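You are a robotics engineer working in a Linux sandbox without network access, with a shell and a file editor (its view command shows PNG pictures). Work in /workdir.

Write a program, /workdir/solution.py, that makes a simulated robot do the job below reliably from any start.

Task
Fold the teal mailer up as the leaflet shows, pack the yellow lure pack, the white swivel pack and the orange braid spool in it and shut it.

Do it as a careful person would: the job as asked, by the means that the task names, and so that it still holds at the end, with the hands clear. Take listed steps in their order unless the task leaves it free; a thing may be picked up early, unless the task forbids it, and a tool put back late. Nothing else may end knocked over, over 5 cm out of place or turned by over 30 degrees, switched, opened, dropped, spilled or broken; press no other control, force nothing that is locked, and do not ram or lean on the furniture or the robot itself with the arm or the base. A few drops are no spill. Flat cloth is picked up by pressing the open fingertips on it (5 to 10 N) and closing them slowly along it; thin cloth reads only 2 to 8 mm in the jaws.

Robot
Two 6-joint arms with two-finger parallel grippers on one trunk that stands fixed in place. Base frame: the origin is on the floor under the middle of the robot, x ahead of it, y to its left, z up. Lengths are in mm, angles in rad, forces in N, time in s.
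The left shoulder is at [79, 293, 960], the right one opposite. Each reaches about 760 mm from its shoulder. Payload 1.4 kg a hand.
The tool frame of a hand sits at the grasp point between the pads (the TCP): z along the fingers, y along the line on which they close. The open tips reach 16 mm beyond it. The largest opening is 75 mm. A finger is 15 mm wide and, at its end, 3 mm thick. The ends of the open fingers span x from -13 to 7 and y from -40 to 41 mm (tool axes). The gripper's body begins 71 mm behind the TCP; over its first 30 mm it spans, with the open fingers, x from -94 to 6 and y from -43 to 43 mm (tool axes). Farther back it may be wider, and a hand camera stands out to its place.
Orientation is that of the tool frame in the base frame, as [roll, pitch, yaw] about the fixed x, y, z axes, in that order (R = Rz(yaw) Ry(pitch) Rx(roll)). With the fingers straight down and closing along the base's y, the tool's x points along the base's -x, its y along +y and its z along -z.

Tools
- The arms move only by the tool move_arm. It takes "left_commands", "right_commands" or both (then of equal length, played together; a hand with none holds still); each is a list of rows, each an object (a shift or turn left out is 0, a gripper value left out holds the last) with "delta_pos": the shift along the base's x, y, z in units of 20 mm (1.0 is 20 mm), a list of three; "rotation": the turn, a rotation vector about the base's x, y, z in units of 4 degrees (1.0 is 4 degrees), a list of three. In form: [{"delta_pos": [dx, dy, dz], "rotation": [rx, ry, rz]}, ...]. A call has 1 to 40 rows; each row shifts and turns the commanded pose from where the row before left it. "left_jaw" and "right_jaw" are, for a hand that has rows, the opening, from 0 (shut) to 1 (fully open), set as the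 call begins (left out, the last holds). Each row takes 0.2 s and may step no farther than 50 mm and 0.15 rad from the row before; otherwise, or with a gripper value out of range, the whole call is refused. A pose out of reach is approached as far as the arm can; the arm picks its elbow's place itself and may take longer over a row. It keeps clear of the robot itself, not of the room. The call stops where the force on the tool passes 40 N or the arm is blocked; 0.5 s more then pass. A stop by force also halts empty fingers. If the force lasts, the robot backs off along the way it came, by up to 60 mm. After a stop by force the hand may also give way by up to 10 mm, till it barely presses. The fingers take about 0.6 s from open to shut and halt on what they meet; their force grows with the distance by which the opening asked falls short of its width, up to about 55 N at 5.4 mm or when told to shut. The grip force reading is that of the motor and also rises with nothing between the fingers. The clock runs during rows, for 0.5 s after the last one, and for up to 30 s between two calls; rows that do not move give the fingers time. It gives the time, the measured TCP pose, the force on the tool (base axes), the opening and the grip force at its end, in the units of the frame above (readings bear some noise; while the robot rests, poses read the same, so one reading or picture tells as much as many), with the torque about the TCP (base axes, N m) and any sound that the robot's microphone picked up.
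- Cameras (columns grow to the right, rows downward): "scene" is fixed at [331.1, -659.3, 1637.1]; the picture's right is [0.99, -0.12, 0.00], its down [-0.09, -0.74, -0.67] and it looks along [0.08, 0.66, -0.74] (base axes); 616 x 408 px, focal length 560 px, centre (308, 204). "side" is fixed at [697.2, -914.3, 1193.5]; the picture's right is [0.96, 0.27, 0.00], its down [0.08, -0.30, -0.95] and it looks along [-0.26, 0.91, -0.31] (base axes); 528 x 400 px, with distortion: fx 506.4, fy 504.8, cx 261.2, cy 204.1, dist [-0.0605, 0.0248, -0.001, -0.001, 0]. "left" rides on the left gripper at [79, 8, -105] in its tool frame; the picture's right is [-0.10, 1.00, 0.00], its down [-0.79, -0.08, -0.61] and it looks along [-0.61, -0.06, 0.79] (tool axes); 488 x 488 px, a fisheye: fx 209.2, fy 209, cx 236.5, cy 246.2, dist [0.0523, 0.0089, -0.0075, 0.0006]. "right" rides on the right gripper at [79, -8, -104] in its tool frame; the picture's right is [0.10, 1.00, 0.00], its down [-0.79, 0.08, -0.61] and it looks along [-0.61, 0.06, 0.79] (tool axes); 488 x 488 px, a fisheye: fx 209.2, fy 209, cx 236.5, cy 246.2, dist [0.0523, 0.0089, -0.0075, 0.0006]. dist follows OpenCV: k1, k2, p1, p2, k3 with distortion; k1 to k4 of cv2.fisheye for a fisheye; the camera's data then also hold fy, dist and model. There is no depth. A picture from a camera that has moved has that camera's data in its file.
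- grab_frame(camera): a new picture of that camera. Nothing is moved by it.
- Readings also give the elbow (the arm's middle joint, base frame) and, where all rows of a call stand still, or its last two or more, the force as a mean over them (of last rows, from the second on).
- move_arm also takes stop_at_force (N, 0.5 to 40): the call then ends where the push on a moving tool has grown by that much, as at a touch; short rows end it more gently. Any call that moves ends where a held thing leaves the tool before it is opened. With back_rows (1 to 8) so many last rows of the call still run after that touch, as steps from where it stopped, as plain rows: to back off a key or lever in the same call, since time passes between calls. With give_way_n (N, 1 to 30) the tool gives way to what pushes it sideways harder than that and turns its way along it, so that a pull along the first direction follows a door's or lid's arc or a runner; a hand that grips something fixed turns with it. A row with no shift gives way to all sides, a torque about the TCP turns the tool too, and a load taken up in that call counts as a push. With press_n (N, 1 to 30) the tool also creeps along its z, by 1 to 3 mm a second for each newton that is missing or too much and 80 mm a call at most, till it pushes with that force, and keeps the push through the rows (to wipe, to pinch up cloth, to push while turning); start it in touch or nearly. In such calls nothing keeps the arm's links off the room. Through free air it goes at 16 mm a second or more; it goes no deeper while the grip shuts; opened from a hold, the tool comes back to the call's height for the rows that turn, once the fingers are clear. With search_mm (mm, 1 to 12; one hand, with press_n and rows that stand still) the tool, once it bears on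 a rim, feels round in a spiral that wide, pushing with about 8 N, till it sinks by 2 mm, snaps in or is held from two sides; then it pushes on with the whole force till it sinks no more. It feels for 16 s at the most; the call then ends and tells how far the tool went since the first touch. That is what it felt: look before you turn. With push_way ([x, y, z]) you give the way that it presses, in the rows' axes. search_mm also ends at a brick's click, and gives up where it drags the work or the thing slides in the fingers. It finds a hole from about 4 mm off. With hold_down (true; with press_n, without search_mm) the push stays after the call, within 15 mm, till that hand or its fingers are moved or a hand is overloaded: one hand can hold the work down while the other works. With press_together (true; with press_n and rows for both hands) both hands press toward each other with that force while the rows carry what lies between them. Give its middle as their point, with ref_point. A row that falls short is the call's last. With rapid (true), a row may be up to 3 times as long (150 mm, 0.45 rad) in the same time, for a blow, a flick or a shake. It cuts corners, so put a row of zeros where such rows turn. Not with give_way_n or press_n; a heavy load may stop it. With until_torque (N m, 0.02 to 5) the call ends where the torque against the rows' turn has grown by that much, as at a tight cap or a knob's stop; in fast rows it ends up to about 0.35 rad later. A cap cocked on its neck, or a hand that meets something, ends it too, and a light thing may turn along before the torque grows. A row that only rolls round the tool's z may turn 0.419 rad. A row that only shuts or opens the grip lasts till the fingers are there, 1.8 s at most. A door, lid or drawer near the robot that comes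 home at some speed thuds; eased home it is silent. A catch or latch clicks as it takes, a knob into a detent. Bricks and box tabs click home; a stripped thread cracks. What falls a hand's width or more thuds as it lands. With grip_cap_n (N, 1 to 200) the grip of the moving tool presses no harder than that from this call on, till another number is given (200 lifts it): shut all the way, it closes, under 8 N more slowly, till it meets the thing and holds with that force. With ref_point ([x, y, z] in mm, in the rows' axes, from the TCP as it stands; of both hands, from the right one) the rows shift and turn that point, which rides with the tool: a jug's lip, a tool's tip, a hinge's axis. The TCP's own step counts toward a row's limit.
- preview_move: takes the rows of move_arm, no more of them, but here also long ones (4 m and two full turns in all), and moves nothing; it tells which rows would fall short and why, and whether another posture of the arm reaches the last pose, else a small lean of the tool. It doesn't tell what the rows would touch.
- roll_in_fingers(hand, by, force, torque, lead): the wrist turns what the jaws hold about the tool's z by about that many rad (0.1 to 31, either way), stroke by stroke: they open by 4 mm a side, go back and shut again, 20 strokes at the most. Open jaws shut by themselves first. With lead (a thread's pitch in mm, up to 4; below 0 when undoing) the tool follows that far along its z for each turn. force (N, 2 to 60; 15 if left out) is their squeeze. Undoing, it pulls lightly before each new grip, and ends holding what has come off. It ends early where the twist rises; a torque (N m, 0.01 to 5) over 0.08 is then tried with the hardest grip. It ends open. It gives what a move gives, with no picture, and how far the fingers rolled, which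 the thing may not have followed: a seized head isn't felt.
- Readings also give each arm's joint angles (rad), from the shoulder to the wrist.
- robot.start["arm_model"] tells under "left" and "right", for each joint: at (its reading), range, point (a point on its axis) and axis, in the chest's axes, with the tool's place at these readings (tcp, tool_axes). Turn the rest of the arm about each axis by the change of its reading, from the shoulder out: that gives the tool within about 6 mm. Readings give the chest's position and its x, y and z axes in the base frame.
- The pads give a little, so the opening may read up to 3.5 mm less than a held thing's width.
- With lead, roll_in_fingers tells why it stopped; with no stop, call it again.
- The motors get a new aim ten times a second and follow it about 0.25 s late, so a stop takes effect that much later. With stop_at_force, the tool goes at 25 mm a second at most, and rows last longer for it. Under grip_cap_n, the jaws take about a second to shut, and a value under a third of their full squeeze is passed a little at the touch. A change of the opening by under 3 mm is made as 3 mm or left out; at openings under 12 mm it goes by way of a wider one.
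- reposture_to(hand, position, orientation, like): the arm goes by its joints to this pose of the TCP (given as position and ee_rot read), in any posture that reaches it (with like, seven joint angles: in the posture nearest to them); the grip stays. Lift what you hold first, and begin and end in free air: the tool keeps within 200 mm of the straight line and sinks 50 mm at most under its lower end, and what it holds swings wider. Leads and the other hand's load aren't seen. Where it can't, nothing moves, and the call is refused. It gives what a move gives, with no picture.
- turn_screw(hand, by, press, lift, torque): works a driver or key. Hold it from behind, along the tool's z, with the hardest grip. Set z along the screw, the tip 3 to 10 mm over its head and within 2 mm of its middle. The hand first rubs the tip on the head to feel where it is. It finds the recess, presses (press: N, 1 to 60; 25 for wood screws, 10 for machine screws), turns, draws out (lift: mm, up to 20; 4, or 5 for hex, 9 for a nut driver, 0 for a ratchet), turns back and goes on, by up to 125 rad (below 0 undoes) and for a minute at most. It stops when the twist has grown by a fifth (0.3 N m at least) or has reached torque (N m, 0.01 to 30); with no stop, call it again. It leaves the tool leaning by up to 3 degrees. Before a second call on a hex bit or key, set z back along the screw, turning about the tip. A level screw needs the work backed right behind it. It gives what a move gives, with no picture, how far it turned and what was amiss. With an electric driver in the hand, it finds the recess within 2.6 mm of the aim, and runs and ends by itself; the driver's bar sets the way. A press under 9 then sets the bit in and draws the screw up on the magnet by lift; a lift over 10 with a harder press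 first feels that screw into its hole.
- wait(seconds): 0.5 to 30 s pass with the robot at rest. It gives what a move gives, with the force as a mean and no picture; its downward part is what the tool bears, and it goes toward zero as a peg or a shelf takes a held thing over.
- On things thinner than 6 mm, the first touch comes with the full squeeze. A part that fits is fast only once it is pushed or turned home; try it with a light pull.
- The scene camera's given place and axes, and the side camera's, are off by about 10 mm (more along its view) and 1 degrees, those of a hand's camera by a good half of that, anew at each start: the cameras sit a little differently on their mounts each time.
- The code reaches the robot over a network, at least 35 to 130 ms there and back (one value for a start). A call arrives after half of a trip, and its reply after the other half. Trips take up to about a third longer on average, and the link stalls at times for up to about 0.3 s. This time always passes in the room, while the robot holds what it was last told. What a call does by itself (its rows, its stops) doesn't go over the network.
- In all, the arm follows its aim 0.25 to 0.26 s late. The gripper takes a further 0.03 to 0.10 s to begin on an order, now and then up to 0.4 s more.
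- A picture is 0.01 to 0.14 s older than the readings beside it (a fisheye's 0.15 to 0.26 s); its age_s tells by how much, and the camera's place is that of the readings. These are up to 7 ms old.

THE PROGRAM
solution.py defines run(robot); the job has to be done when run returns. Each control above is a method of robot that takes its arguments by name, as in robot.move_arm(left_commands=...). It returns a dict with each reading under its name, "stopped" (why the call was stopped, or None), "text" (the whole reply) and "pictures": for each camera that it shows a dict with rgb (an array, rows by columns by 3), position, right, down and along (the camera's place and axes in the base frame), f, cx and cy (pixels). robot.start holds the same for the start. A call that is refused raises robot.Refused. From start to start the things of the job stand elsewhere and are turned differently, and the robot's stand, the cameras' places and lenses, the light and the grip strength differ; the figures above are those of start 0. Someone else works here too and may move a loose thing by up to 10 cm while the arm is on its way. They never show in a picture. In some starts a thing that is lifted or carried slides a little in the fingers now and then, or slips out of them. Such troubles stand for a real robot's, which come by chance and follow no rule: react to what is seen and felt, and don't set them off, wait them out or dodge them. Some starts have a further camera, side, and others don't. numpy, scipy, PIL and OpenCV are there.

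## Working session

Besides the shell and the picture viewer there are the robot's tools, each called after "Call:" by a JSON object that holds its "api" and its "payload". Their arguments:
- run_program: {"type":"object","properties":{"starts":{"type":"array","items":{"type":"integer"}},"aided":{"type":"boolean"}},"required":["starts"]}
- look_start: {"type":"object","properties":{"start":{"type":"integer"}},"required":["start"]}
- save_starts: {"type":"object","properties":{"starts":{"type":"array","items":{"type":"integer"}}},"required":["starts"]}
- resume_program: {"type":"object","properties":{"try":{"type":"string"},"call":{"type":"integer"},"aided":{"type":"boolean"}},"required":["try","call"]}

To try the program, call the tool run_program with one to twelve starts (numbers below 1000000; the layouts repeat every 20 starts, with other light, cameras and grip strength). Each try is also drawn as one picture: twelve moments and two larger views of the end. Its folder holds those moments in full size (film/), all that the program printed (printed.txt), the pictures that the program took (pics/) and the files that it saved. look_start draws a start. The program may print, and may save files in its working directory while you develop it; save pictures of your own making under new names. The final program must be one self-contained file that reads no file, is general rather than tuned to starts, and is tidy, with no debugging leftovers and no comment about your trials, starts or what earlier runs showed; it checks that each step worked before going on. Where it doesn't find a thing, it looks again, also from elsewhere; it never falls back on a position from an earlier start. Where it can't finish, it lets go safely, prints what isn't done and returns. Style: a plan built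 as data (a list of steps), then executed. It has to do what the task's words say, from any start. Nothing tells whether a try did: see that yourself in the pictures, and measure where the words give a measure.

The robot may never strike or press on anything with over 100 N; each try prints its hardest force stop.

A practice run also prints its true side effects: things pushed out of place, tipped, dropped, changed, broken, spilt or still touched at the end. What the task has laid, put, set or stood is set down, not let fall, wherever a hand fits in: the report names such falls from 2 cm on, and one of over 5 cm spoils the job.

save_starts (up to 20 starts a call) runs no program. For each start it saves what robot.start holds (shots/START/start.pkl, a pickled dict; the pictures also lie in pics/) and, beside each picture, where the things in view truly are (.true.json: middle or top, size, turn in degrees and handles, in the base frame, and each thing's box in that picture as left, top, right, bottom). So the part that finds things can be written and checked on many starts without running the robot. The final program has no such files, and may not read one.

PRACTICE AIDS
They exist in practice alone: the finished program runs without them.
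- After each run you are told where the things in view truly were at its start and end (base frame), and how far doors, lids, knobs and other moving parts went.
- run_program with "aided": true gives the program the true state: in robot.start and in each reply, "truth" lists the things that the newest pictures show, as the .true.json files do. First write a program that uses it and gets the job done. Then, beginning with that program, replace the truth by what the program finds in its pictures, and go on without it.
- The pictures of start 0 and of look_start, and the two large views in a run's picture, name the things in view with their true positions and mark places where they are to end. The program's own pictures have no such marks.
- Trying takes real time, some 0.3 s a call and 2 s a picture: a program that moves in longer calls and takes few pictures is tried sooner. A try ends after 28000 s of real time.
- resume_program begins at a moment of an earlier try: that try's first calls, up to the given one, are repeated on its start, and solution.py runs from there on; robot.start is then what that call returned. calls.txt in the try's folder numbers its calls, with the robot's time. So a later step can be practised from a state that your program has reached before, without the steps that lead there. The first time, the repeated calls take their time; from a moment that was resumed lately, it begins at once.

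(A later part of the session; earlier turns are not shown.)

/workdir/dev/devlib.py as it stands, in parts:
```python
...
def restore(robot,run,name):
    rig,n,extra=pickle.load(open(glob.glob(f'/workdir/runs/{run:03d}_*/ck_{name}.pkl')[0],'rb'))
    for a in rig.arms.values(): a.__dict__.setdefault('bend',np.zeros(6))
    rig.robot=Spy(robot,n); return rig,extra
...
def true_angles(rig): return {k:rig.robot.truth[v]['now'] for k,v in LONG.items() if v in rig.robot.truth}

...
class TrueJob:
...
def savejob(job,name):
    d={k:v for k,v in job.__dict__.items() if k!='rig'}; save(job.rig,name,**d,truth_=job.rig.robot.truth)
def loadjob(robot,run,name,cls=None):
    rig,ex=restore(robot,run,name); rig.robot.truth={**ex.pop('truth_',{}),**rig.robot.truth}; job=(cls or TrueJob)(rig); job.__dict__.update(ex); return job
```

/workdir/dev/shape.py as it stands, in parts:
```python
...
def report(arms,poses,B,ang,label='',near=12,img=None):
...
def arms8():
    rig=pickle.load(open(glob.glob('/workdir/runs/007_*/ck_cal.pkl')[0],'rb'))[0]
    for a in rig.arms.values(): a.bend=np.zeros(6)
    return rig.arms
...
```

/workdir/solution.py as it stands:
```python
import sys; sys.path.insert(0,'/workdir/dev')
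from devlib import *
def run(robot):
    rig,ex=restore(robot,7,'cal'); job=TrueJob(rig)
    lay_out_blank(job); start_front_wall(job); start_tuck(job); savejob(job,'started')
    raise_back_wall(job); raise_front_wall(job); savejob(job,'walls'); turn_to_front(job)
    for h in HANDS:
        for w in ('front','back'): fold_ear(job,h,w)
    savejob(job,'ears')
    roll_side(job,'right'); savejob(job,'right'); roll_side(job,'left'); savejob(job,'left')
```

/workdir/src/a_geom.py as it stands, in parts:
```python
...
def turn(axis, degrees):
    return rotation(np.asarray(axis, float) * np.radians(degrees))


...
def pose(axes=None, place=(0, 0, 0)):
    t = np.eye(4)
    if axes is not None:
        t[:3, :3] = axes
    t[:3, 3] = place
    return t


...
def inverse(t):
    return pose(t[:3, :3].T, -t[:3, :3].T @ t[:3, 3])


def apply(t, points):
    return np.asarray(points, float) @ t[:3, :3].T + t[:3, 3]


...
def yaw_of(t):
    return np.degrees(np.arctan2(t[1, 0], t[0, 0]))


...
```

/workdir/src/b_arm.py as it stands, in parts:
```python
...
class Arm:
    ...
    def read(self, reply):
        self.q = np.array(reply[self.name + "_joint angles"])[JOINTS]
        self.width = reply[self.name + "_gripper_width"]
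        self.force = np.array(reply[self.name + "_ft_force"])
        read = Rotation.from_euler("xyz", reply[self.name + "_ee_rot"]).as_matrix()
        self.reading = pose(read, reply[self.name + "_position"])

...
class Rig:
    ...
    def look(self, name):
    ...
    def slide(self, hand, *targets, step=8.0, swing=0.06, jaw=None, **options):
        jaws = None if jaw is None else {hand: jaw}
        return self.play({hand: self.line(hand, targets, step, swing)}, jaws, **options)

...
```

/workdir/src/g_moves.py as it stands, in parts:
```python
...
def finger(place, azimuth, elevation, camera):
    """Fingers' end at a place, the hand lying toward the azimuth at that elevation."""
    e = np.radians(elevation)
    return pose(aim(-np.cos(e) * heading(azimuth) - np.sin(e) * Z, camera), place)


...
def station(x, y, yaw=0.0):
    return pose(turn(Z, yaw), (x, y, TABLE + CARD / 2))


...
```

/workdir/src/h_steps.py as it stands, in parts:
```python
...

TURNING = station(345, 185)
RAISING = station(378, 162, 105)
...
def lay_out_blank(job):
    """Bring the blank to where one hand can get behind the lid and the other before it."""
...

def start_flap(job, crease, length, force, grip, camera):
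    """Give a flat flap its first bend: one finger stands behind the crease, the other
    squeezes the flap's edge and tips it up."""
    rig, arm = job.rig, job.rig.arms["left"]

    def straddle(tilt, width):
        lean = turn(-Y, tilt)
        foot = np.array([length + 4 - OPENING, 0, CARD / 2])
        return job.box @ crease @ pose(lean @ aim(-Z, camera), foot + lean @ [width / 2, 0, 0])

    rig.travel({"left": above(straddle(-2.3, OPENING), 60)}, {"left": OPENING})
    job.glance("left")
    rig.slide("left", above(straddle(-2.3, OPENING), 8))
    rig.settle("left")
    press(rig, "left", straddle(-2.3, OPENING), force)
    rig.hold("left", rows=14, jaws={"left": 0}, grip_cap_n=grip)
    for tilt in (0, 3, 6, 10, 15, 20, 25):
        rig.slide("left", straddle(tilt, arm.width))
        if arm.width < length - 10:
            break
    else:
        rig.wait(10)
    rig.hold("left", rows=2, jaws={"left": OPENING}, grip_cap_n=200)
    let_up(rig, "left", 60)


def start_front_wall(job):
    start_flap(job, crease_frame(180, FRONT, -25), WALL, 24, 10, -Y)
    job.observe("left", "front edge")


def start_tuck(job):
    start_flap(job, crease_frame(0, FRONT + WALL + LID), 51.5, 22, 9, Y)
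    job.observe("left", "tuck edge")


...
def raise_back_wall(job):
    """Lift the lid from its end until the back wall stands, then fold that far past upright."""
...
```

```bash
cd /workdir && cat dev/clear.py dev/shape.py dev/mont.py; cat tmp/pe.py; ls runs/043_start8; tail -40 runs/043_start8/printed.txt; ls tmp
```

```text
"clear.py RUN [first last]: close approaches on each logged path"
import sys; sys.path.insert(0,'/workdir/dev')
from shape import *
d=sorted(glob.glob(f'/workdir/runs/{int(sys.argv[1]):03d}_*'))[0]; lo,hi=(map(int,sys.argv[2:4]) if len(sys.argv)>3 else (0,1e9))
near=float(os.environ.get('NEAR',12)); only=os.environ.get('ONLY','')
arms=pickle.load(open(d+'/arms.pkl','rb')); f=open(d+'/paths.pkl','rb')
NAMES=(['fing']*4+['bar'])*2+['body','wrist','bracket','cam','j5','j45','j4','fore','upper']
cache={}
def clouds(arm,q,w):
    k=(arm.name,round(w/4))
    if k not in cache: cache[k]=[cloud([p],6) for p in hand_parts(w,arm.name)]
    t=arm.tip(q); P=[apply(t,c) for c in cache[k]]+[cloud([p],14) for p in arm_parts(arm,q,w)[len(cache[k]):]]
    return np.vstack(P),np.concatenate([[n]*len(p) for n,p in zip(NAMES,P)])
while True:
    try: r=pickle.load(f)
    except EOFError: break
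    if not lo<=r['n']<=hi or only not in r['where']: continue
    bp={n:cloud([p],4) for n,p in box_parts(r['B'],r['A']).items() if p[:,2].max()>746}
    tr=cKDTree(np.vstack(list(bp.values()))) if bp else None; nm=np.concatenate([[n]*len(p) for n,p in bp.items()]) if bp else None
    out={}
    def note(k,v,i):
        if v<near and v<out.get(k,(99,))[0]: out[k]=(v,i)
    for h,p in r['paths'].items():
        if np.abs(p[-1]-p[0]).max()<1e-6 and len(p)<4: continue
        o='left' if h=='right' else 'right'; oc=cKDTree(clouds(arms[o],r['q'][o],r['w'][o])[0])
        for i,q in enumerate(p):
            c,parts=clouds(arms[h],q,r['w'][h]); i=f'{i}/{len(p)-1}'
            if tr:
                dd,j=tr.query(c,distance_upper_bound=near)
                for k in np.nonzero(dd<near)[0]: note(f'{h[0]}.{parts[k]}-{nm[j[k]]}',dd[k],i)
            dd=oc.query(c,distance_upper_bound=near)[0]; note(f'{h[0]}.{parts[dd.argmin()]}-OTHER',dd.min(),i)
            k=c[:,2].argmin()
            if parts[k]!='fing': note(f'{h[0]}.{parts[k]}-TABLE',c[k,2]-740,i)
            for n,a,b in (('PLAT',[-150,-400,800],[150,400,890]),('BOARD',[300,-290,700],[530,-110,772]),('LEAF',[640,-200,700],[900,600,1000])):
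                cc=c[parts!='upper']; note(f'{h[0]}-{n}',np.linalg.norm(np.maximum(np.maximum(cc-b,a-cc),0),axis=1).min(),i)
    if out: print(r['n'],r['where'],'|',' '.join(f'{k}={v:.0f}@{i}' for k,(v,i) in out.items()))
from devlib import *
from scipy.spatial import ConvexHull
def box(x,y,z): return np.array([[a,b,c] for a in x for b in y for c in z],float)
def cyl(a,b,r,n=10):
    a,b=np.array(a,float),np.array(b,float); d=unit(b-a); e=unit(np.cross(d,[.3,.5,.8])); f=np.cross(d,e)
    ring=np.array([np.cos(t)*e+np.sin(t)*f for t in np.arange(n)*2*np.pi/n])*r
    return np.r_[a+ring,b+ring]
SEC=[(0,-5.5,2.5),(-20,-25,6),(-30,-34,9),(-47,-50,15),(-70,-90,25)]
def hand_parts(w,hand):
    P=[]
    for s in (1,-1):
        for (z0,x0,t0),(z1,x1,t1) in zip(SEC,SEC[1:]):
            P.append(np.r_[box((x0,6),(s*w/2,s*(w/2+t0)),(z0,)),box((x1,6),(s*w/2,s*(w/2+t1)),(z1,))])
        P.append(box((-105,6),(s*w/2,s*(w/2+25)),(-70,-86)))
    P.append(box((-94,6),(-43,43),(-86,-106)))
    P.append(cyl((-44,0,-106),(-44,0,-212),31))
    sy=8 if hand=='left' else -8
    P.append(box((-14,80),(-6,10) if hand=='left' else (-10,6),(-126,-138))); P.append(box((70,102),(sy-14,sy+14),(-114,-144)))
    return P
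def arm_parts(arm,q,w):
    t=arm.tip(q); P=[apply(t,p) for p in hand_parts(w,arm.name)]
    _,p,ax=arm.chain(q+arm.offsets); p=apply(arm.stand,p)
    c5=apply(t,[-44,0,-182])
    P.append(cyl(c5+ax[4]*-88,c5+ax[4]*35,32) if (p[4]-c5)@ax[4]<0 else cyl(c5+ax[4]*88,c5-ax[4]*35,32))
    P.append(cyl(p[4],p[3],35)); P.append(cyl(p[3]-ax[3]*38,p[3]+ax[3]*38,34))
    P.append(cyl(p[3],p[2]+unit(np.cross(ax[2],p[3]-p[2]))*0,32)); P.append(cyl(p[2],p[1],36))
    return P
def draw(im,view,parts,col,s=1):
    for p in parts:
        px=view.project(p)*s; cv2.polylines(im,[cv2.convexHull(np.round(px*4).astype(np.int32))],True,col,1,cv2.LINE_AA,2)

from scipy.spatial import cKDTree
def cloud(parts,d=4):
    out=[]
    for p in parts:
        h=ConvexHull(p)
        for a,b,c in p[h.simplices]:
            n=int(max(np.linalg.norm(b-a),np.linalg.norm(c-a))/d)+1
            i,j=np.meshgrid(range(n+1),range(n+1)); k=i+j<=n
            out.append(a+np.outer(i[k],b-a)/n+np.outer(j[k],c-a)/n)
    out=np.vstack(out); return out[np.unique(np.round(out/(d*.6)).astype(int),axis=0,return_index=True)[1]]
def box_parts(B,ang):
    P=panel_poses(ang)
    return {n:apply(B@P[n],[(u,v,z) for u,v in PANELS[n][3] for z in (-1.45,1.45)]) for n in PANELS}
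def report(arms,poses,B,ang,label='',near=12,img=None):
    "poses: hand -> (pose,width)"
    C={}; txt=label+':'; allp={}
    for h,(t,w) in poses.items():
        q=arms[h].reach(t)
        if q is None: txt+=f' {h} UNREACHABLE'; parts=[apply(t,p) for p in hand_parts(w,h)]
        else:
            parts=arm_parts(arms[h],q,w); lim=np.minimum(q-arms[h].limits[:,0],arms[h].limits[:,1]-q); txt+=f' {h[0]}[j{lim.argmin()} {lim.min():.2f} el {q[2]:.1f}]'
        allp[h]=parts; c=C[h]=cloud(parts[:-1]); body=c[np.linalg.norm(c-t[:3,3],axis=1)>(22+w/2)]
        plat=np.linalg.norm(np.maximum(np.maximum(c-[150,400,890],[-150,-400,800]-c),0),axis=1).min()
        board=np.linalg.norm(np.maximum(np.maximum(c-[560,-78,772],[270,-300,700]-c),0),axis=1).min()
        txt+=f' tab {body[:,2].min()-740:.0f}'+(f' PLAT {plat:.0f}' if plat<70 else '')+(f' BOARD {board:.0f}' if board<25 else '')+(f' XMAX {c[:,0].max():.0f}' if c[:,0].max()>630 else '')
        tr=cKDTree(body)
        for n,p in box_parts(B,ang).items():
            d=tr.query(cloud([p]))[0].min()
            if d<near and p[:,2].max()>746: txt+=f' {n}={d:.0f}'
        txt+=' |'
    if len(C)==2: txt+=f' hands {cKDTree(C["left"]).query(C["right"])[0].min():.0f}'
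    print(txt)
    if img is not None:
        row=[]
        for ax in ((-Y,X),(-Y,Z),(X,Z)):
            im=np.full((300,400,3),255,np.uint8); c=B[:3,3]+[0,0,120]
            def px(p): return np.round(np.c_[(p-c)@ax[0],-(p-c)@ax[1]]*.6+[200,150]).astype(np.int32)
            for p in box_parts(B,ang).values(): cv2.polylines(im,[cv2.convexHull(px(p))],True,(140,140,0),1,cv2.LINE_AA)
            for h in allp:
                for p in allp[h]: cv2.polylines(im,[cv2.convexHull(px(p))],True,(0,0,200) if h=='left' else (200,0,0),1,cv2.LINE_AA)
            cv2.putText(im,label,(2,12),0,.45,(0,0,0)); row.append(im)
        img.append(np.hstack(row))
def arms8():
    rig=pickle.load(open(glob.glob('/workdir/runs/007_*/ck_cal.pkl')[0],'rb'))[0]
    for a in rig.arms.values(): a.bend=np.zeros(6)
    return rig.arms
def lean(az,e): return -(np.cos(np.radians(e))*heading(az)+np.sin(np.radians(e))*Z)
import sys
from PIL import Image, ImageDraw
def mont(files,out,cols=3,scale=1.0,crop=None):
    ims=[]
    for f in files:
        im=Image.open(f).convert('RGB')
        if crop: im=im.crop(crop)
        if scale!=1: im=im.resize((int(im.width*scale),int(im.height*scale)),Image.LANCZOS)
        d=ImageDraw.Draw(im); d.rectangle((0,0,130,11),fill=(0,0,0)); d.text((1,0),f.split('/')[-1][:-4],fill=(255,255,0))
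        ims.append(im)
    w=max(i.width for i in ims);h=max(i.height for i in ims)
    rows=(len(ims)+cols-1)//cols
    W=Image.new('RGB',(w*min(cols,len(ims)),h*rows))
    for k,im in enumerate(ims): W.paste(im,((k%cols)*w,(k//cols)*h))
    W.save(out)
if __name__=='__main__':
    import argparse
    a=argparse.ArgumentParser(); a.add_argument('f',nargs='+'); a.add_argument('-o',default='/workdir/tmp/a.png'); a.add_argument('-c',type=int,default=3); a.add_argument('-s',type=float,default=1); a.add_argument('-k',default=None)
    a=a.parse_args(); mont(a.f,a.o,a.c,a.s,tuple(map(int,a.k.split(','))) if a.k else None)
import sys; sys.path.insert(0,'/workdir/dev')
from shape import *
arms=arms8()
BUILT={'front':89,'back':88,**{f'{h} {e}':90 for h in HANDS for e in('front ear','back ear','outer','rim','inner')}}
for st,hand in (((420,205),'right'),((420,130),'right'),((420,130),'left'),((450,100),'left')):
  B=station(*st); side=SIGN[hand]; o=OTHER[hand]; s=SIGN[o]; t=np.radians(28)
  hold=B@panel_poses(BUILT)['front']@pose(aim(np.cos(t)*X-s*np.sin(t)*Y,s*Y),(-FRONT-33,s*55,0))
  for ln in (30,50):
    for lid,tuck in ((0,12),(-12,55),(-25,105)):
      ang={**BUILT,'lid':lid,'tuck':tuck,'right wing':80}
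      l=np.radians(ln)
      p=B@panel_poses(ang)['tuck']@pose(aim(-np.cos(l)*X-side*np.sin(l)*Y,side*Y),(216+22,side*35,0))
      report(arms,{hand:(p,3),o:(hold,3)},B,ang,f'{st} {ln} {lid} {tuck}',near=10)
arms.pkl
calls.txt
ck_started.pkl
film
film.png
paths.pkl
pics
printed.txt
solution.py
v0073.view
v0082.view
v0094.view
v0103.view
v0115.view
v0124.view
v0133.view
v0135.view
v0155.view
v0157.view
v0174.view
v0177.view
v0181.view
v0209.view
v0228.view
blank box 347,160,0 0 
blank box 346,183,0 -1 
blank box 297,262,1 47 
blank box 363,175,1 50 
blank box 277,185,1 99 
blank box 366,162,0 103 
blank box 374,162,0 103 
glance box 374,162,0 103 
front edge box 372,166,1 103 F=13
glance box 372,166,1 103 
tuck edge box 373,167,1 103 tuck=3
CHECKPOINT started call 174
glance box 373,167,1 103 
glance box 373,167,0 103 
glance box 377,160,0 102 
held 0.0 l 9,0,23 m -2,0,1 w0 f 0,1,0 box 377,161,0 102 
glance box 377,161,1 102 
Traceback (most recent call last):
  File "solution.py", line 6, in run
    raise_back_wall(job); raise_front_wall(job); savejob(job,'walls'); turn_to_front(job)
                          ~~~~~~~~~~~~~~~~^^^^^
  File "/workdir/src/h_steps.py", line 128, in raise_front_wall
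    rig.travel({"left": job.box @ finger((-25, 25, 245), 90, 90, Y)})
    ~~~~~~~~~~^^^^^^^^^^^^^^^^^^^^^^^^^^^^^^^^^^^^^^^^^^^^^^^^^^^^^^^
  File "/workdir/src/b_arm.py", line 230, in travel
    raise Trouble(f"the {h} hand cannot reach {goal[:3, 3].round()}")
a_geom.Trouble: the left hand cannot reach [358. 131. 986.]
a.png
an.py
an2.py
an3.py
an4.py
an5.py
b.png
cal.pkl
cal2.pkl
e_fold_old.py
geo.py
pa.py
pb.py
pc.py
pd.py
pe.py
pf.py
pg.py
r.py
r2.py
reach.py
sc0.png
sc1.png
sc2.png
sc3.png
sc4.png
sh.py
t1.py
t2.py
t3.py
t4.py
t5.py
t6.py
t7.py
tips.py
top.py
```

```bash
cd /workdir && grep -l "tuck=1[0-9]" runs/*/printed.txt | head; grep -n "def start_flap" -A32 tmp/e_fold_old.py; cat runs/043_start8/calls.txt | sed -n 150,180p
```

```text
runs/025_start8/printed.txt
runs/026_start8/printed.txt
runs/028_start8/printed.txt
runs/029_start8/printed.txt
runs/030_start8/printed.txt
runs/031_start8/printed.txt
runs/039_start8/printed.txt
runs/040_start8/printed.txt
45:def start_flap(rig, hand, crease, length, angle, force, grip, camera, slant=0):
46-    """Give a flat flap its first bend: one finger stands behind the crease, the other
47-    squeezes the flap's edge and tips it up."""
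48-    arm = rig.arms[hand]
49-    axes = turn(np.cross(Z, camera), slant) @ aim(-Z, camera)
50-
51-    def straddle(tilt, width):
52-        lean = turn(-Y, tilt)
53-        foot = np.array([length + 4 - OPENING, 0, CARD / 2])
54-        return crease @ pose(lean @ axes, foot + lean @ [width / 2, 0, 5.5 * np.sin(np.radians(slant))])
55-
56-    rig.travel({hand: above(straddle(-2.3, OPENING), 40)}, {hand: OPENING})
57-    rig.slide(hand, above(straddle(-2.3, OPENING), 8))
58-    rig.settle(hand)
59-    rig.slide(hand, straddle(-2.3, OPENING))
60-    rig.push[hand] = -force * Z
61-    rig.hold(hand)
62-    rig.hold(hand, rows=14, jaws={hand: 0}, grip_cap_n=grip)
63-    for tilt in [0, 3, 6, *range(10, angle + 1, 5)]:
64-        rig.slide(hand, straddle(tilt, arm.width))
65-
66-        if arm.width < length - 10:
67-            break
68-    else:
69-        rig.update(rig.robot.wait(seconds=10))
70-    rig.log('held')
71-    rig.hold(hand, rows=2, jaws={hand: OPENING}, grip_cap_n=200)
72-    let_up(rig, hand, 45)
73-
74-
75-def scoop(rig, hand, start, end):
76-    """Slide the shut fingers just over the table, under a flap's raised edge."""
77-    rig.slide(hand, above(start, 6), step=15)
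150 247.8 s move_arm
151 249.4 s move_arm
152 260.0 s wait
153 261.2 s move_arm
154 263.4 s move_arm
155 263.5 s grab_frame
156 266.4 s move_arm
157 266.5 s grab_frame
158 268.5 s move_arm
159 269.3 s move_arm
160 270.1 s move_arm
161 270.9 s move_arm
162 271.7 s move_arm
163 272.8 s move_arm
164 281.0 s move_arm
165 282.3 s move_arm
166 283.1 s move_arm
167 284.4 s move_arm
168 285.4 s move_arm
169 286.4 s move_arm
170 287.5 s move_arm
171 288.5 s move_arm
172 289.9 s move_arm
173 291.9 s move_arm
174 292.0 s grab_frame
175 296.4 s move_arm
176 300.8 s move_arm
177 300.9 s grab_frame
178 302.3 s move_arm
179 303.1 s move_arm
180 304.6 s move_arm
```

```bash
cd /workdir && for r in 025 026 028 039 040; do echo == $r; grep -n "start_flap" runs/${r}_start8/solution.py; grep -n "held\|tuck=" runs/${r}_start8/printed.txt | head -6; done; ls runs/043_start8/film runs/043_start8/pics
```

```text
== 025
7:    start_flap(rig,'left',B@crease_frame(0,216),51.5,25,22,9,Y)
1:0 l[232.2  -2.8   0.3] m[ 2.4 -2.  -2.2] w69 f[ 4. -2. 17.] box [365.0, 166.0, 742.0] 105 t0 tuck=2
2:3 l[231.5  -2.8   1.8] m[ 2.  -1.8 -2.5] w69 f[ 5. -1. 19.] box [365.0, 166.0, 742.0] 105 t0 tuck=6
3:6 l[230.7  -3.1   3.7] m[ 1.3 -2.1 -2.4] w69 f[ 5. -1. 19.] box [365.0, 166.0, 742.0] 105 t0 tuck=10
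4:10 l[229.8  -3.3   6.1] m[ 0.9 -2.5 -2.4] w68 f[ 6.  3. 17.] box [365.0, 166.0, 742.0] 105 t0 tuck=15
5:15 l[228.9  -3.    8.8] m[ 0.8 -1.9 -3. ] w68 f[ 6.  1. 22.] box [365.0, 166.0, 742.0] 105 t0 tuck=22
6:20 l[227.3  -3.7  11.7] m[ 0.4 -2.7 -2.9] w67 f[ 6.  1. 22.] box [365.0, 166.0, 742.0] 105 t0 tuck=29
== 026
1:under l[252.7   4.5   0.6] m[ 1.   4.2 -1. ] w0 f[ 3. -2. -2.] box [365.0, 164.0, 741.0] 105 t0 lid=1 tuck=18
2:10 190 l[246.2   4.   29.4] m[2.7 3.8 0.3] w0 f[ 3. -1. -2.] box [365.0, 164.0, 741.0] 105 t0 B=4 lid=5 tuck=21
3:22 175 l[222.3   3.1  60.5] m[ 2.9  3.  -1.4] w0 f[ 3. -1. -2.] box [365.0, 164.0, 741.0] 105 t0 B=12 lid=10 tuck=22
4:35 150 l[190.3   4.7  83.2] m[9.7 4.7 0.3] w0 f[ 9. -0.  1.] box [365.0, 164.0, 741.0] 105 t0 B=22 lid=16 tuck=19
5:48 110 l[132.7   4.5  81.4] m[0.8 4.7 2.4] w0 f[ 3. -1. -1.] box [365.0, 164.0, 741.0] 105 t0 B=20 lid=51 tuck=18
6:60 72 l[96.2  5.1 60.8] m[1.4 5.5 0.6] w0 f[ 5. -2. -2.] box [365.0, 164.0, 741.0] 105 t0 B=46 lid=44 tuck=18
== 028
7:    start_flap(rig,'left',B@crease_frame(180,54,-25),58,25,24,10,-Y)
9:    start_flap(rig,'left',B@crease_frame(0,216),51.5,20,22,9,Y)
1:held l[-69.7  26.4  13.6] m[ 4.   0.7 -2.4] w70 f[-5.  0. 22.] box [366.0, 164.0, 741.0] 105 t0 F=32
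3:held l[227.7   0.5  11.7] m[-0.2  0.3 -1.5] w67 f[ 4.  1. 23.] box [365.0, 166.0, 742.0] 105 t0 tuck=29
4:set l[229.7  -2.3  58.4] m[ 0.7 -2.8  0.6] w75 f[ 0.  0. -1.] box [365.0, 165.0, 742.0] 105 t0 tuck=12
5:hold r[-24.9   1.6   0.1] m[ 2.3  2.5 -3.7] w0 f[-3.  2. 20.] box [365.0, 166.0, 741.0] 105 t0 F=14 tuck=12
6:pre l[278.6  -0.4   2.8] m[ 0.1 -0.8  1.3] w0 f[-0.  0. -0.] box [365.0, 166.0, 741.0] 105 t0 F=14 tuck=12
8:under l[250.2   1.2  -0.6] m[ 5.4  0.4 -2.2] w0 f[ 5. -1. -2.] box [365.0, 166.0, 741.0] 105 t0 F=14 lid=2 tuck=16
== 039
1:under l 251,1,0 m 5,0,-2 w0 f 5,-1,-1 box 365,166,0 105 F=14 lid=2 tuck=16
15:164 48 21.2 l 13,3,16 m 0,2,-1 w0 f 6,1,22 box 367,163,0 104 B=159 LBE=-69 lid=-25 RBE=-69 tuck=13
== 040
2:held 11.997078851301817 l 14,4,26 m 0,3,0 w0 f 7,1,14 box 366,165,0 105 B=147 LBE=-29 lid=-8 RBE=-29 tuck=18
7:see l 18,24,101 m -1,-1,0 w0 f 2,1,-1 box 365,165,1 105 F=82 LFE=-1 RFE=-1 tuck=65
15:held l -28,66,21 m -6,-3,1 w0 f 1,2,-2 box 420,129,0 0 LFE=146
18:held l 28,67,28 m 0,-2,0 w0 f -2,0,1 box 421,129,1 0 LBE=130
25:held r -24,-63,27 m -2,6,5 w0 f 0,-2,1 box 427,204,1 -1 RFE=142
28:held r 31,-64,32 m 2,5,5 w0 f -1,-1,1 box 427,203,1 -1 B=73 RBE=137
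runs/043_start8/film:
00_0s.png
01_19s.png
02_47s.png
03_68s.png
04_89s.png
05_116s.png
06_141s.png
07_178s.png
08_211s.png
09_260s.png
10_331s.png
11_391s.png

runs/043_start8/pics:
089_side.json
089_side.png
091_left.json
091_left.png
102_left.json
102_left.png
116_left.json
116_left.png
127_left.json
127_left.png
141_left.json
141_left.png
152_left.json
152_left.png
162_left.json
162_left.png
164_left.json
164_left.png
186_left.json
186_left.png
188_left.json
188_left.png
206_left.json
206_left.png
210_right.json
210_right.png
214_left.json
214_left.png
244_right.json
244_right.png
265_right.json
265_right.png
```

```bash
cd /workdir && head -12 runs/025_start8/printed.txt; echo; head -30 runs/024_start8/printed.txt; echo;  head -20 runs/023_start8/printed.txt
```

```text
0 l[232.2  -2.8   0.3] m[ 2.4 -2.  -2.2] w69 f[ 4. -2. 17.] box [365.0, 166.0, 742.0] 105 t0 tuck=2
3 l[231.5  -2.8   1.8] m[ 2.  -1.8 -2.5] w69 f[ 5. -1. 19.] box [365.0, 166.0, 742.0] 105 t0 tuck=6
6 l[230.7  -3.1   3.7] m[ 1.3 -2.1 -2.4] w69 f[ 5. -1. 19.] box [365.0, 166.0, 742.0] 105 t0 tuck=10
10 l[229.8  -3.3   6.1] m[ 0.9 -2.5 -2.4] w68 f[ 6.  3. 17.] box [365.0, 166.0, 742.0] 105 t0 tuck=15
15 l[228.9  -3.    8.8] m[ 0.8 -1.9 -3. ] w68 f[ 6.  1. 22.] box [365.0, 166.0, 742.0] 105 t0 tuck=22
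20 l[227.3  -3.7  11.7] m[ 0.4 -2.7 -2.9] w67 f[ 6.  1. 22.] box [365.0, 166.0, 742.0] 105 t0 tuck=29
25 l[225.2  -3.5  14.2] m[-0.3 -2.8 -3. ] w66 f[ 4.  1. 22.] box [365.0, 166.0, 742.0] 105 t0 tuck=36
held l[225.7  -3.2  14.4] m[ 0.2 -2.4 -2.8] w65 f[ 4.  1. 21.] box [365.0, 166.0, 742.0] 105 t0 tuck=36
set l[227.2  -4.4  61.2] m[ 0.1 -3.8  1. ] w75 f[-0.  0. -0.] box [365.0, 164.0, 742.0] 105 t0 tuck=17
hold r[0.2 1.  1.1] m[ 0.7  4.4 -7.4] w0 f[-3.  2. 19.] box [365.0, 165.0, 741.0] 105 t0 tuck=17
pre l[278.1   1.4   2.6] m[-1.4  1.   0.9] w0 f[-1. -0. -1.] box [365.0, 165.0, 741.0] 105 t0 tuck=17
CHECKPOINT scoop call 136

press [515.7   9.6 742.7] [-1.   0.9  7.3] box [347.0, 160.0, 741.0] 0 t0 
0.0 [515.4  14.8 742.4] [ 1.5 -3.5  2.4] box [347.0, 160.0, 741.0] 0 t0 
    [ 168.4 -145.2    0.9]
16.666666666666668 [538.2  94.7 740.9] [-4.9 -2.4  6.1] box [340.0, 188.0, 742.0] 13 t0 
    [ 172.1 -135.5   -0.6]
33.333333333333336 [547.3 183.1 741.3] [-0.2 -0.5  2.7] box [326.0, 217.0, 742.0] 29 t0 
    [ 177.1 -136.9   -0.2]
50.0 [527.4 262.1 740.7] [-1.1 -0.3  1. ] box [304.0, 237.0, 742.0] 44 t0 
    [ 178.1 -137.1   -0.8]
[539.2 259.2 777.9] [-0.1  0.9 -0.5] box [303.0, 237.0, 742.0] 44 t0 
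press [301.5 237.6 742.8] [ 0.8 -0.1  7.8] box [303.0, 237.0, 741.0] 44 t0 
drag [339.9 193.1 742.4] [-4.5  2.9  6.4] box [331.0, 205.0, 741.0] 46 t0 
drag [378.2 149.6 742.6] [-3.1  3.7  6.5] box [357.0, 173.0, 741.0] 47 t0 
[378.3 150.4 742.3] [-0.7  1.5  7.3] box [357.0, 173.0, 741.0] 47 t0 
[377.7 148.8 780.4] [ 0.2  0.  -1.7] box [357.0, 173.0, 742.0] 47 t0 
press [578.5 202.7 740.9] [0.6 0.4 9.5] box [357.0, 173.0, 742.0] 47 t0 
0.0 [578.2 205.9 742.3] [ 5.1 -2.   1.4] box [357.0, 173.0, 742.0] 47 t0 
    [ 175.  -139.4    0.8]
19.333333333333332 [524.7 288.9 740.6] [ 1.5 -2.1  0.7] box [325.0, 187.0, 742.0] 64 t0 
    [ 179.1 -134.8   -0.9]
38.666666666666664 [456.  352.3 739.4] [ 0.5 -1.   4.2] box [295.0, 189.0, 742.0] 81 t0 
    [ 186.5 -133.5   -2.1]
58.0 [381.7 389.2 739.6] [4.5 0.  2.6] box [270.0, 185.0, 742.0] 97 t0 
    [ 189.  -135.7   -1.9]
[380.  393.7 777.7] [-0.2  0.1 -2.1] box [268.0, 185.0, 742.0] 99 t0 
press [264.2 185.5 742.9] [-0.2 -0.2  7.9] box [268.0, 185.0, 741.0] 99 t0 
drag [330.7 170.5 742.4] [-4.5  0.8  7.4] box [319.0, 173.0, 741.0] 103 t0 
drag [392.5 157.9 742.2] [-5.8  1.7  5.7] box [364.0, 164.0, 741.0] 105 t0 
[394.3 157.2 742.3] [-2.4  0.   6.4] box [366.0, 163.0, 741.0] 105 t0 
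[393.2 158.9 779.9] [-0.3 -0.7 -1.1] box [366.0, 164.0, 742.0] 105 t0 

[347.1 157.2 742.4] 0.6 [ 0.2 -0.6 11.1] box [347.0, 160.0, 741.0] 0 t0 
[348.2 158.8 743.1] 0.4 [-1.2 -4.   9.2] box [347.0, 160.0, 741.0] 0 t0 
[363.1 153.6 742.8] 29.0 [-1.3 -2.4 10.2] box [349.0, 165.0, 741.0] 0 t0 
[379.2 153.6 744.4] 59.0 [ 3.6 -3.7  7.7] box [348.0, 167.0, 741.0] 0 t0 
[384.1 166.7 744.9] 89.4 [ 5.1 -0.7  8.1] box [339.0, 172.0, 741.0] 1 t0 
[388.2 164.7 744.4] 89.9 [-2.2  4.8 14.2] box [338.0, 172.0, 742.0] 1 t0 
[387.5 164.9 823. ] 89.8 [ 0.   0.3 -1.3] box [338.0, 172.0, 742.0] 1 t0 
CHECKPOINT turned call 85
```

```bash
cd /workdir && python - <<'E'
import re
s=open('src/h_steps.py').read()
s=s.replace('''        rig.slide("left", straddle(tilt, arm.width))
        if arm.width < length - 10:''','''        rig.slide("left", straddle(tilt, arm.width))
        rig.log(tilt, arm.width, apply(inverse(true_box_(rig) @ crease), apply(arm.tip(), [[0, arm.width / 2, 0], [0, -arm.width / 2, 0]])).ravel())
        if arm.width < length - 10:''')
s=s.replace('TURNING = station','def true_box_(rig):\n    m=rig.robot.truth["teal mailer"]; return pose(turn(Z,m["yaw"]+90),[*m["centre"][:2],741.5])\nTURNING = station',1)
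open('src/h_steps.py','w').write(s)
E
cat > solution.py <<'E'
import sys; sys.path.insert(0,'/workdir/dev')
from devlib import *
def run(robot):
    rig,ex=restore(robot,7,'cal'); job=TrueJob(rig)
    lay_out_blank(job); savejob(job,'laid'); start_front_wall(job); savejob(job,'front'); start_tuck(job); savejob(job,'started')
E
```

```text
(no output)
```

Call:
{"api": "resume_program", "payload": {"try": "007_start8", "call": 71, "aided": true}}

```text
start 8: the program ran to its end; ended at 304 s after 105 calls; force stops 0; side effects: none; picture: runs/044_start8/film.png
truly, at the start (base frame, mm): teal mailer middle [347.0, 160.0, 741.0], turned -90.0 degrees; yellow lure pack middle [494.0, -191.0, 762.0], turned -89.0 degrees; teal mailer inside top [351.0, 160.0, 743.0], turned -90.0 degrees; white swivel pack middle [354.0, -203.0, 761.0], turned -89.0 degrees; orange braid spool middle [426.0, -172.0, 761.0], turned -89.0 degrees; teal mailer right inner wall middle [348.0, -27.0, 741.0], turned to 0.0 degrees (shut 90.0, open 0.0); teal mailer front wall middle [264.0, 160.0, 741.0], turned to 0.0 degrees (shut 90.0, open 0.0); teal mailer right wall top middle [348.0, 5.0, 741.0], turned to 0.0 degrees (shut 90.0, open 0.0); order board middle [426.0, -192.0, 746.0], turned -89.0 degrees; teal mailer right front ear middle [266.0, 46.0, 741.0], turned to -0.0 degrees (shut 90.0, open 0.0); teal mailer right outer wall middle [348.0, 37.0, 741.0], turned to -0.0 degrees (shut 90.0, open 0.0); teal mailer back wall middle [430.0, 160.0, 741.0], turned to -0.0 degrees (shut 90.0, open 0.0); teal mailer left front ear middle [265.0, 273.0, 741.0], turned to -0.0 degrees (shut 90.0, open 0.0); teal mailer left outer wall middle [347.0, 282.0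, 741.0], turned to -0.0 degrees (shut 90.0, open 0.0); teal mailer right back ear middle [429.0, 47.0, 741.0], turned to 0.0 degrees (shut 90.0, open 0.0); teal mailer left wall top middle [346.0, 315.0, 741.0], turned to 0.0 degrees (shut 90.0, open 0.0)
truly, at the end (base frame, mm): teal mailer middle [373.0, 165.0, 742.0], turned 13.0 degrees; yellow lure pack middle [494.0, -191.0, 762.0], turned -89.0 degrees; teal mailer inside top [372.0, 169.0, 743.0], turned 13.0 degrees; white swivel pack middle [354.0, -203.0, 761.0], turned -89.0 degrees; orange braid spool middle [426.0, -172.0, 761.0], turned -89.0 degrees; teal mailer tuck flap middle [320.0, 400.0, 749.0], turned to 16.6 degrees (shut 90.0, open 0.0); teal mailer lid middle [337.0, 325.0, 742.0], turned to -0.0 degrees (shut 90.0, open 0.0); teal mailer right lid wing middle [437.0, 349.0, 742.0], turned to 0.2 degrees (shut 90.0, open 0.0); teal mailer left lid wing middle [236.0, 303.0, 742.0], turned to 0.3 degrees (shut 90.0, open 0.0); teal mailer back wall middle [355.0, 246.0, 742.0], turned to -0.0 degrees (shut 90.0, open 0.0); teal mailer right back ear middle [466.0, 270.0, 742.0], turned to 0.0 degrees (shut 90.0, open 0.0); teal mailer left back ear middle [244.0, 220.0, 742.0], turned to 0.3 degrees (shut 90.0, open 0.0); teal mailer right outer wall middle [493.0, 192.0, 742.0], turned to 0.0 degrees (shut 90.0, open 0.0); teal mailer left outer wall middle [254.0, 138.0, 742.0], turned to 0.0 degrees (shut 90.0, open 0.0); order board middle [426.0, -192.0, 746.0], turned -89.0 degrees; teal mailer right wall top middle [524.0, 199.0, 742.0], turned to -0.0 degrees (shut 90.0, open 0.0)
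truly, parts that move: teal mailer right inner wall turns from 90 (shut) to 0 (open) degrees: 0 at the start, 0 to 0 on the way, 0 at the end; teal mailer front wall turns from 90 (shut) to 0 (open) degrees: 0 at the start, 0 to 32.4 on the way, 14.1 at the end; teal mailer right wall top turns from 90 (shut) to 0 (open) degrees: 0 at the start, 0 to 0 on the way, -0 at the end; teal mailer right front ear turns from 90 (shut) to 0 (open) degrees: -0 at the start, -0 to -0 on the way, 0 at the end; teal mailer right outer wall turns from 90 (shut) to 0 (open) degrees: -0 at the start, -0 to 0.1 on the way, 0 at the end; teal mailer back wall turns from 90 (shut) to 0 (open) degrees: -0 at the start, -0 to -0 on the way, -0 at the end; teal mailer left front ear turns from 90 (shut) to 0 (open) degrees: -0 at the start, -0 to -0 on the way, 0 at the end; teal mailer left outer wall turns from 90 (shut) to 0 (open) degrees: -0 at the start, -0.1 to 0.1 on the way, 0 at the end
blank box 347,160,0 0 
blank box 346,184,1 -1 
blank box 298,263,1 47 
blank box 362,177,0 50 
blank box 276,187,1 98 
blank box 366,162,0 103 
blank box 374,162,0 103 
CHECKPOINT laid call 133
glance box 374,162,0 103 
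0 71.4 [-14.3  -1.1  -0.1  57.1  -0.7  -1.4] l -75,26,-1 m 1,0,-2 w71 f -6,-2,23 box 374,161,0 103 F=2
3 71.1 [-14.3  -0.8   0.   56.8  -0.4   1.9] l -75,26,1 m 1,0,-2 w71 f -5,-1,23 box 374,161,0 103 F=5
6 71.1 [-15.3  -1.7  -0.1  55.6  -1.4   5.3] l -74,27,3 m 2,1,-2 w71 f -6,-1,23 box 374,161,0 103 F=9
10 70.7 [-15.   -1.2  -0.   55.   -0.7   9.7] l -74,26,5 m 1,0,-2 w71 f -5,0,23 box 374,161,0 103 F=13
15 69.9 [-13.7  -1.2   0.1  54.3  -0.9  16.3] l -74,26,8 m 1,0,-2 w70 f -6,0,23 box 374,162,0 103 F=20
20 69.5 [-14.8  -1.3  -0.1  51.5  -0.9  20.9] l -72,26,10 m 2,0,-3 w70 f -6,0,23 box 374,162,0 103 F=25
25 68.8 [-15.6  -1.9  -0.5  48.   -1.4  25.8] l -70,27,13 m 3,1,-3 w69 f -5,1,24 box 374,162,0 103 F=32
front edge box 373,164,0 103 F=14
CHECKPOINT front call 156
glance box 373,164,0 103 
0 69.9 [ 51.5   0.1  -0.8 -18.4   0.3   0.5] l 233,0,0 m 2,-1,-1 w70 f 4,-1,21 box 373,166,1 103 tuck=2
3 69.5 [ 50.6   0.1   3.  -18.9   0.3   0.6] l 232,0,2 m 2,-1,-1 w70 f 4,-2,20 box 373,166,1 103 tuck=6
6 69.5 [ 49.5  -0.1   6.3 -19.7   0.2   0.6] l 231,0,3 m 1,-1,-1 w70 f 5,-1,20 box 373,166,1 103 tuck=10
10 69.2 [ 48.4  -0.2  10.7 -20.1  -0.1   0.7] l 230,0,6 m 1,-1,-2 w69 f 6,-1,20 box 373,166,1 103 tuck=15
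15 68.4 [ 46.3  -0.2  16.5 -20.3  -0.1   0.7] l 229,0,9 m 1,-1,-2 w68 f 5,1,23 box 373,166,1 103 tuck=22
20 67.6 [ 43.8   0.   21.5 -20.5   0.2   0.6] l 228,0,11 m 0,0,-2 w68 f 5,1,23 box 373,166,1 103 tuck=28
25 66.5 [ 40.1  -0.7  27.5 -21.   -0.7   1.2] l 226,-1,14 m 0,-1,-2 w66 f 4,0,23 box 373,166,1 103 tuck=36
tuck edge box 373,165,1 103 tuck=17
CHECKPOINT started call 176
```

```bash
cd /workdir && python - <<'E'
s=open('src/h_steps.py').read()
s=s.replace('''        rig.log(tilt, arm.width, apply(inverse(true_box_(rig) @ crease), apply(arm.tip(), [[0, arm.width / 2, 0], [0, -arm.width / 2, 0]])).ravel())
''','')
s=s.replace('def true_box_(rig):\n    m=rig.robot.truth["teal mailer"]; return pose(turn(Z,m["yaw"]+90),[*m["centre"][:2],741.5])\n','')
s=s.replace('def start_flap(job, crease, length, force, grip, camera):','def start_flap(job, crease, length, force, grip, camera, most):')
s=s.replace('for tilt in (0, 3, 6, 10, 15, 20, 25):','for tilt in (0, 3, 6, *np.linspace(10, most, 4)):')
s=s.replace('WALL, 24, 10, -Y)','WALL, 24, 10, -Y, 25)').replace('51.5, 22, 9, Y)','51.5, 22, 9, Y, 21)')
open('src/h_steps.py','w').write(s)
E
cat > solution.py <<'E'
import sys; sys.path.insert(0,'/workdir/dev')
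from devlib import *
def run(robot):
    job=loadjob(robot,44,'started')
    raise_back_wall(job); job.rig.look('scene'); job.rig.look('side'); job.rig.log(true_angles(job.rig)); savejob(job,'back')
E
```

```text
(no output)
```

Call:
{"api": "resume_program", "payload": {"try": "044_start8", "call": 176, "aided": true}}

```text
start 8: the program ran to its end; ended at 404 s after 63 calls; force stops 0; side effects: none; picture: runs/045_start8/film.png
truly, at the start (base frame, mm): teal mailer middle [347.0, 160.0, 741.0], turned -90.0 degrees; yellow lure pack middle [494.0, -191.0, 762.0], turned -89.0 degrees; teal mailer inside top [351.0, 160.0, 743.0], turned -90.0 degrees; white swivel pack middle [354.0, -203.0, 761.0], turned -89.0 degrees; orange braid spool middle [426.0, -172.0, 761.0], turned -89.0 degrees; teal mailer right inner wall middle [348.0, -27.0, 741.0], turned to 0.0 degrees (shut 90.0, open 0.0); teal mailer front wall middle [264.0, 160.0, 741.0], turned to 0.0 degrees (shut 90.0, open 0.0); teal mailer right wall top middle [348.0, 5.0, 741.0], turned to 0.0 degrees (shut 90.0, open 0.0); order board middle [426.0, -192.0, 746.0], turned -89.0 degrees; teal mailer right front ear middle [266.0, 46.0, 741.0], turned to -0.0 degrees (shut 90.0, open 0.0); teal mailer right outer wall middle [348.0, 37.0, 741.0], turned to -0.0 degrees (shut 90.0, open 0.0); teal mailer back wall middle [430.0, 160.0, 741.0], turned to -0.0 degrees (shut 90.0, open 0.0); teal mailer left front ear middle [265.0, 273.0, 741.0], turned to -0.0 degrees (shut 90.0, open 0.0); teal mailer left outer wall middle [347.0, 282.0, 741.0], turned to -0.0 degrees (shut 90.0, open 0.0); teal mailer right back ear middle [429.0, 47.0, 741.0], turned to 0.0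 degrees (shut 90.0, open 0.0); teal mailer left wall top middle [346.0, 315.0, 741.0], turned to 0.0 degrees (shut 90.0, open 0.0)
truly, at the end (base frame, mm): teal mailer middle [374.0, 163.0, 741.0], turned 12.0 degrees; yellow lure pack middle [494.0, -191.0, 762.0], turned -89.0 degrees; teal mailer inside top [373.0, 167.0, 743.0], turned 12.0 degrees; white swivel pack middle [354.0, -203.0, 761.0], turned -89.0 degrees; orange braid spool middle [426.0, -172.0, 761.0], turned -89.0 degrees; teal mailer back wall middle [363.0, 215.0, 771.0], turned to 93.2 degrees (shut 90.0, open 0.0); teal mailer lid middle [362.0, 218.0, 852.0], turned to -8.4 degrees (shut 90.0, open 0.0); teal mailer front wall middle [391.0, 83.0, 748.0], turned to 14.1 degrees (shut 90.0, open 0.0); teal mailer right back ear middle [467.0, 251.0, 770.0], turned to -34.9 degrees (shut 90.0, open 0.0); teal mailer left back ear middle [253.0, 205.0, 770.0], turned to -34.9 degrees (shut 90.0, open 0.0); teal mailer right lid wing middle [463.0, 239.0, 852.0], turned to 0.2 degrees (shut 90.0, open 0.0); teal mailer left lid wing middle [261.0, 196.0, 852.0], turned to 0.3 degrees (shut 90.0, open 0.0); teal mailer left front ear middle [279.0, 61.0, 748.0], turned to 0.0 degrees (shut 90.0, open 0.0); teal mailer tuck flap middle [362.0, 218.0, 929.0], turned to 15.1 degrees (shut 90.0, open 0.0); teal mailer right outer wall middle [494.0, 189.0, 742.0], turned to 0.0 degrees (shut 90.0, open 0.0); teal mailer left outer wall middle [254.0, 138.0, 742.0], turned to 0.0 degrees (shut 90.0, open 0.0)
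truly, parts that move: teal mailer right inner wall turns from 90 (shut) to 0 (open) degrees: 0 at the start, 0 to 0 on the way, 0 at the end; teal mailer front wall turns from 90 (shut) to 0 (open) degrees: 0 at the start, 0 to 32.4 on the way, 14.1 at the end; teal mailer right wall top turns from 90 (shut) to 0 (open) degrees: 0 at the start, 0 to 0 on the way, -0 at the end; teal mailer right front ear turns from 90 (shut) to 0 (open) degrees: -0 at the start, -0 to -0 on the way, 0 at the end; teal mailer right outer wall turns from 90 (shut) to 0 (open) degrees: -0 at the start, -0 to 0.1 on the way, 0 at the end; teal mailer back wall turns from 90 (shut) to 0 (open) degrees: -0 at the start, -0 to 156.2 on the way, 93.2 at the end; teal mailer left front ear turns from 90 (shut) to 0 (open) degrees: -0 at the start, -0 to -0 on the way, 0 at the end; teal mailer left outer wall turns from 90 (shut) to 0 (open) degrees: -0 at the start, -0.1 to 0.1 on the way, 0 at the end
glance box 373,165,1 103 F=14 tuck=17
glance box 373,165,0 103 
glance box 374,164,0 102 B=65
held 17.982532384358414 l 11,1,19 m -1,1,-4 w0 f 6,1,14 box 374,164,0 102 B=156 LBE=-63 lid=-21 RBE=-63 tuck=15
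glance box 374,163,0 102 B=93 LBE=-35 lid=-8 RBE=-35
{'front': 14.1, 'back': 93.2, 'lid': -8.4, 'tuck': 15.1, 'left front ear': 0.0, 'left back ear': -34.9, 'left outer': 0.0, 'left rim': 0.0, 'left inner': -0.0, 'left wing': 0.3, 'right front ear': 0.0, 'right back ear': -34.9, 'right outer': 0.0, 'right rim': -0.0, 'right inner': 0.0, 'right wing': 0.2} l 89,1,50 m 1,1,0 w0 f -2,1,0 box 374,163,0 102 
CHECKPOINT back call 239
```

```bash
cd /workdir && cat > tmp/ph.py <<'E'
import sys; sys.path.insert(0,'/workdir/dev')
from shape import *
arms=arms8()
ang={'front':14,'back':93,'lid':-8,'tuck':15,'left back ear':-35,'right back ear':-35}
for B in (station(378,162,105),station(390,150,99),station(366,174,111),station(390,174,99),station(366,150,111)):
  print(B[:2,3],yaw_of(B))
  for p,az,el in (((130,30,160),0,45),((110,55,250),0,80),((110,55,250),60,70),((30,45,245),70,70),((-25,35,235),90,70),((-25,25,150),90,85),((20,25,1.5),180,86),((-45,25,100),180,86)):
    report(arms,{'left':(B@finger(p,az,el,Y),0)},B,ang,f'{p} {az} {el}',near=25)
E
python tmp/ph.py
```

```text
[378. 162.] 105.00000000000001
(130, 30, 160) 0 45: l[j3 0.52 el 2.1] tab 167 |
(110, 55, 250) 0 80: l[j3 0.17 el 1.7] tab 263 |
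(110, 55, 250) 60 70: l[j3 0.42 el 2.0] tab 268 |
(30, 45, 245) 70 70: l[j3 0.47 el 1.9] tab 263 |
(-25, 35, 235) 90 70: l[j3 0.40 el 1.6] tab 254 |
(-25, 25, 150) 90 85: l[j3 0.50 el 1.7] tab 165 |
(20, 25, 1.5) 180 86: l[j3 0.93 el 1.9] tab 16 back=14 lid=0 tuck=1 left wing=21 right back ear=23 right wing=11 |
(-45, 25, 100) 180 86: l[j3 0.50 el 1.6] tab 114 |
[390. 150.] 99.0
(130, 30, 160) 0 45: l[j3 0.45 el 1.9] tab 167 |
(110, 55, 250) 0 80: l[j3 0.15 el 1.6] tab 263 |
(110, 55, 250) 60 70: l[j3 0.44 el 1.9] tab 268 |
(30, 45, 245) 70 70: l[j3 0.48 el 1.8] tab 263 |
(-25, 35, 235) 90 70: l[j3 0.42 el 1.6] tab 254 |
(-25, 25, 150) 90 85: l[j3 0.49 el 1.6] tab 165 |
(20, 25, 1.5) 180 86: l[j3 0.89 el 1.8] tab 15 back=14 lid=0 tuck=2 left wing=21 right back ear=24 right wing=11 |
(-45, 25, 100) 180 86: l[j3 0.48 el 1.5] tab 114 |
[366. 174.] 111.0
(130, 30, 160) 0 45: l[j3 0.56 el 2.2] tab 167 |
(110, 55, 250) 0 80: l[j3 0.18 el 1.8] tab 263 |
(110, 55, 250) 60 70: l[j3 0.39 el 2.0] tab 268 |
(30, 45, 245) 70 70: l[j3 0.45 el 1.9] tab 263 |
(-25, 35, 235) 90 70: l[j3 0.38 el 1.7] tab 254 |
(-25, 25, 150) 90 85: l[j3 0.52 el 1.7] tab 165 |
(20, 25, 1.5) 180 86: l[j3 0.96 el 2.0] tab 16 back=14 lid=0 tuck=0 left wing=21 right back ear=23 right wing=11 |
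(-45, 25, 100) 180 86: l[j3 0.53 el 1.7] tab 114 |
[390. 174.] 99.0
(130, 30, 160) 0 45: l[j3 0.37 el 1.8] tab 167 |
(110, 55, 250) 0 80: l[j3 0.14 el 1.6] tab 263 |
(110, 55, 250) 60 70: l[j3 0.43 el 1.9] tab 268 |
(30, 45, 245) 70 70: l[j3 0.49 el 1.8] tab 263 |
(-25, 35, 235) 90 70: l[j3 0.44 el 1.7] tab 254 |
(-25, 25, 150) 90 85: l[j3 0.51 el 1.7] tab 165 |
(20, 25, 1.5) 180 86: l[j3 0.92 el 1.9] tab 16 back=14 lid=0 tuck=3 left wing=21 right back ear=23 right wing=11 |
(-45, 25, 100) 180 86: l[j3 0.51 el 1.6] tab 114 |
[366. 150.] 111.0
(130, 30, 160) 0 45: l[j3 0.65 el 2.3] tab 167 |
(110, 55, 250) 0 80: l[j3 0.20 el 1.8] tab 263 |
(110, 55, 250) 60 70: l[j3 0.40 el 2.0] tab 268 |
(30, 45, 245) 70 70: l[j3 0.44 el 1.9] tab 263 |
(-25, 35, 235) 90 70: l[j3 0.35 el 1.6] tab 254 |
(-25, 25, 150) 90 85: l[j3 0.50 el 1.7] tab 165 |
(20, 25, 1.5) 180 86: l[j3 0.94 el 2.0] tab 16 back=14 lid=0 tuck=0 left wing=21 right back ear=23 right wing=11 |
(-45, 25, 100) 180 86: l[j3 0.50 el 1.6] tab 114 |
```

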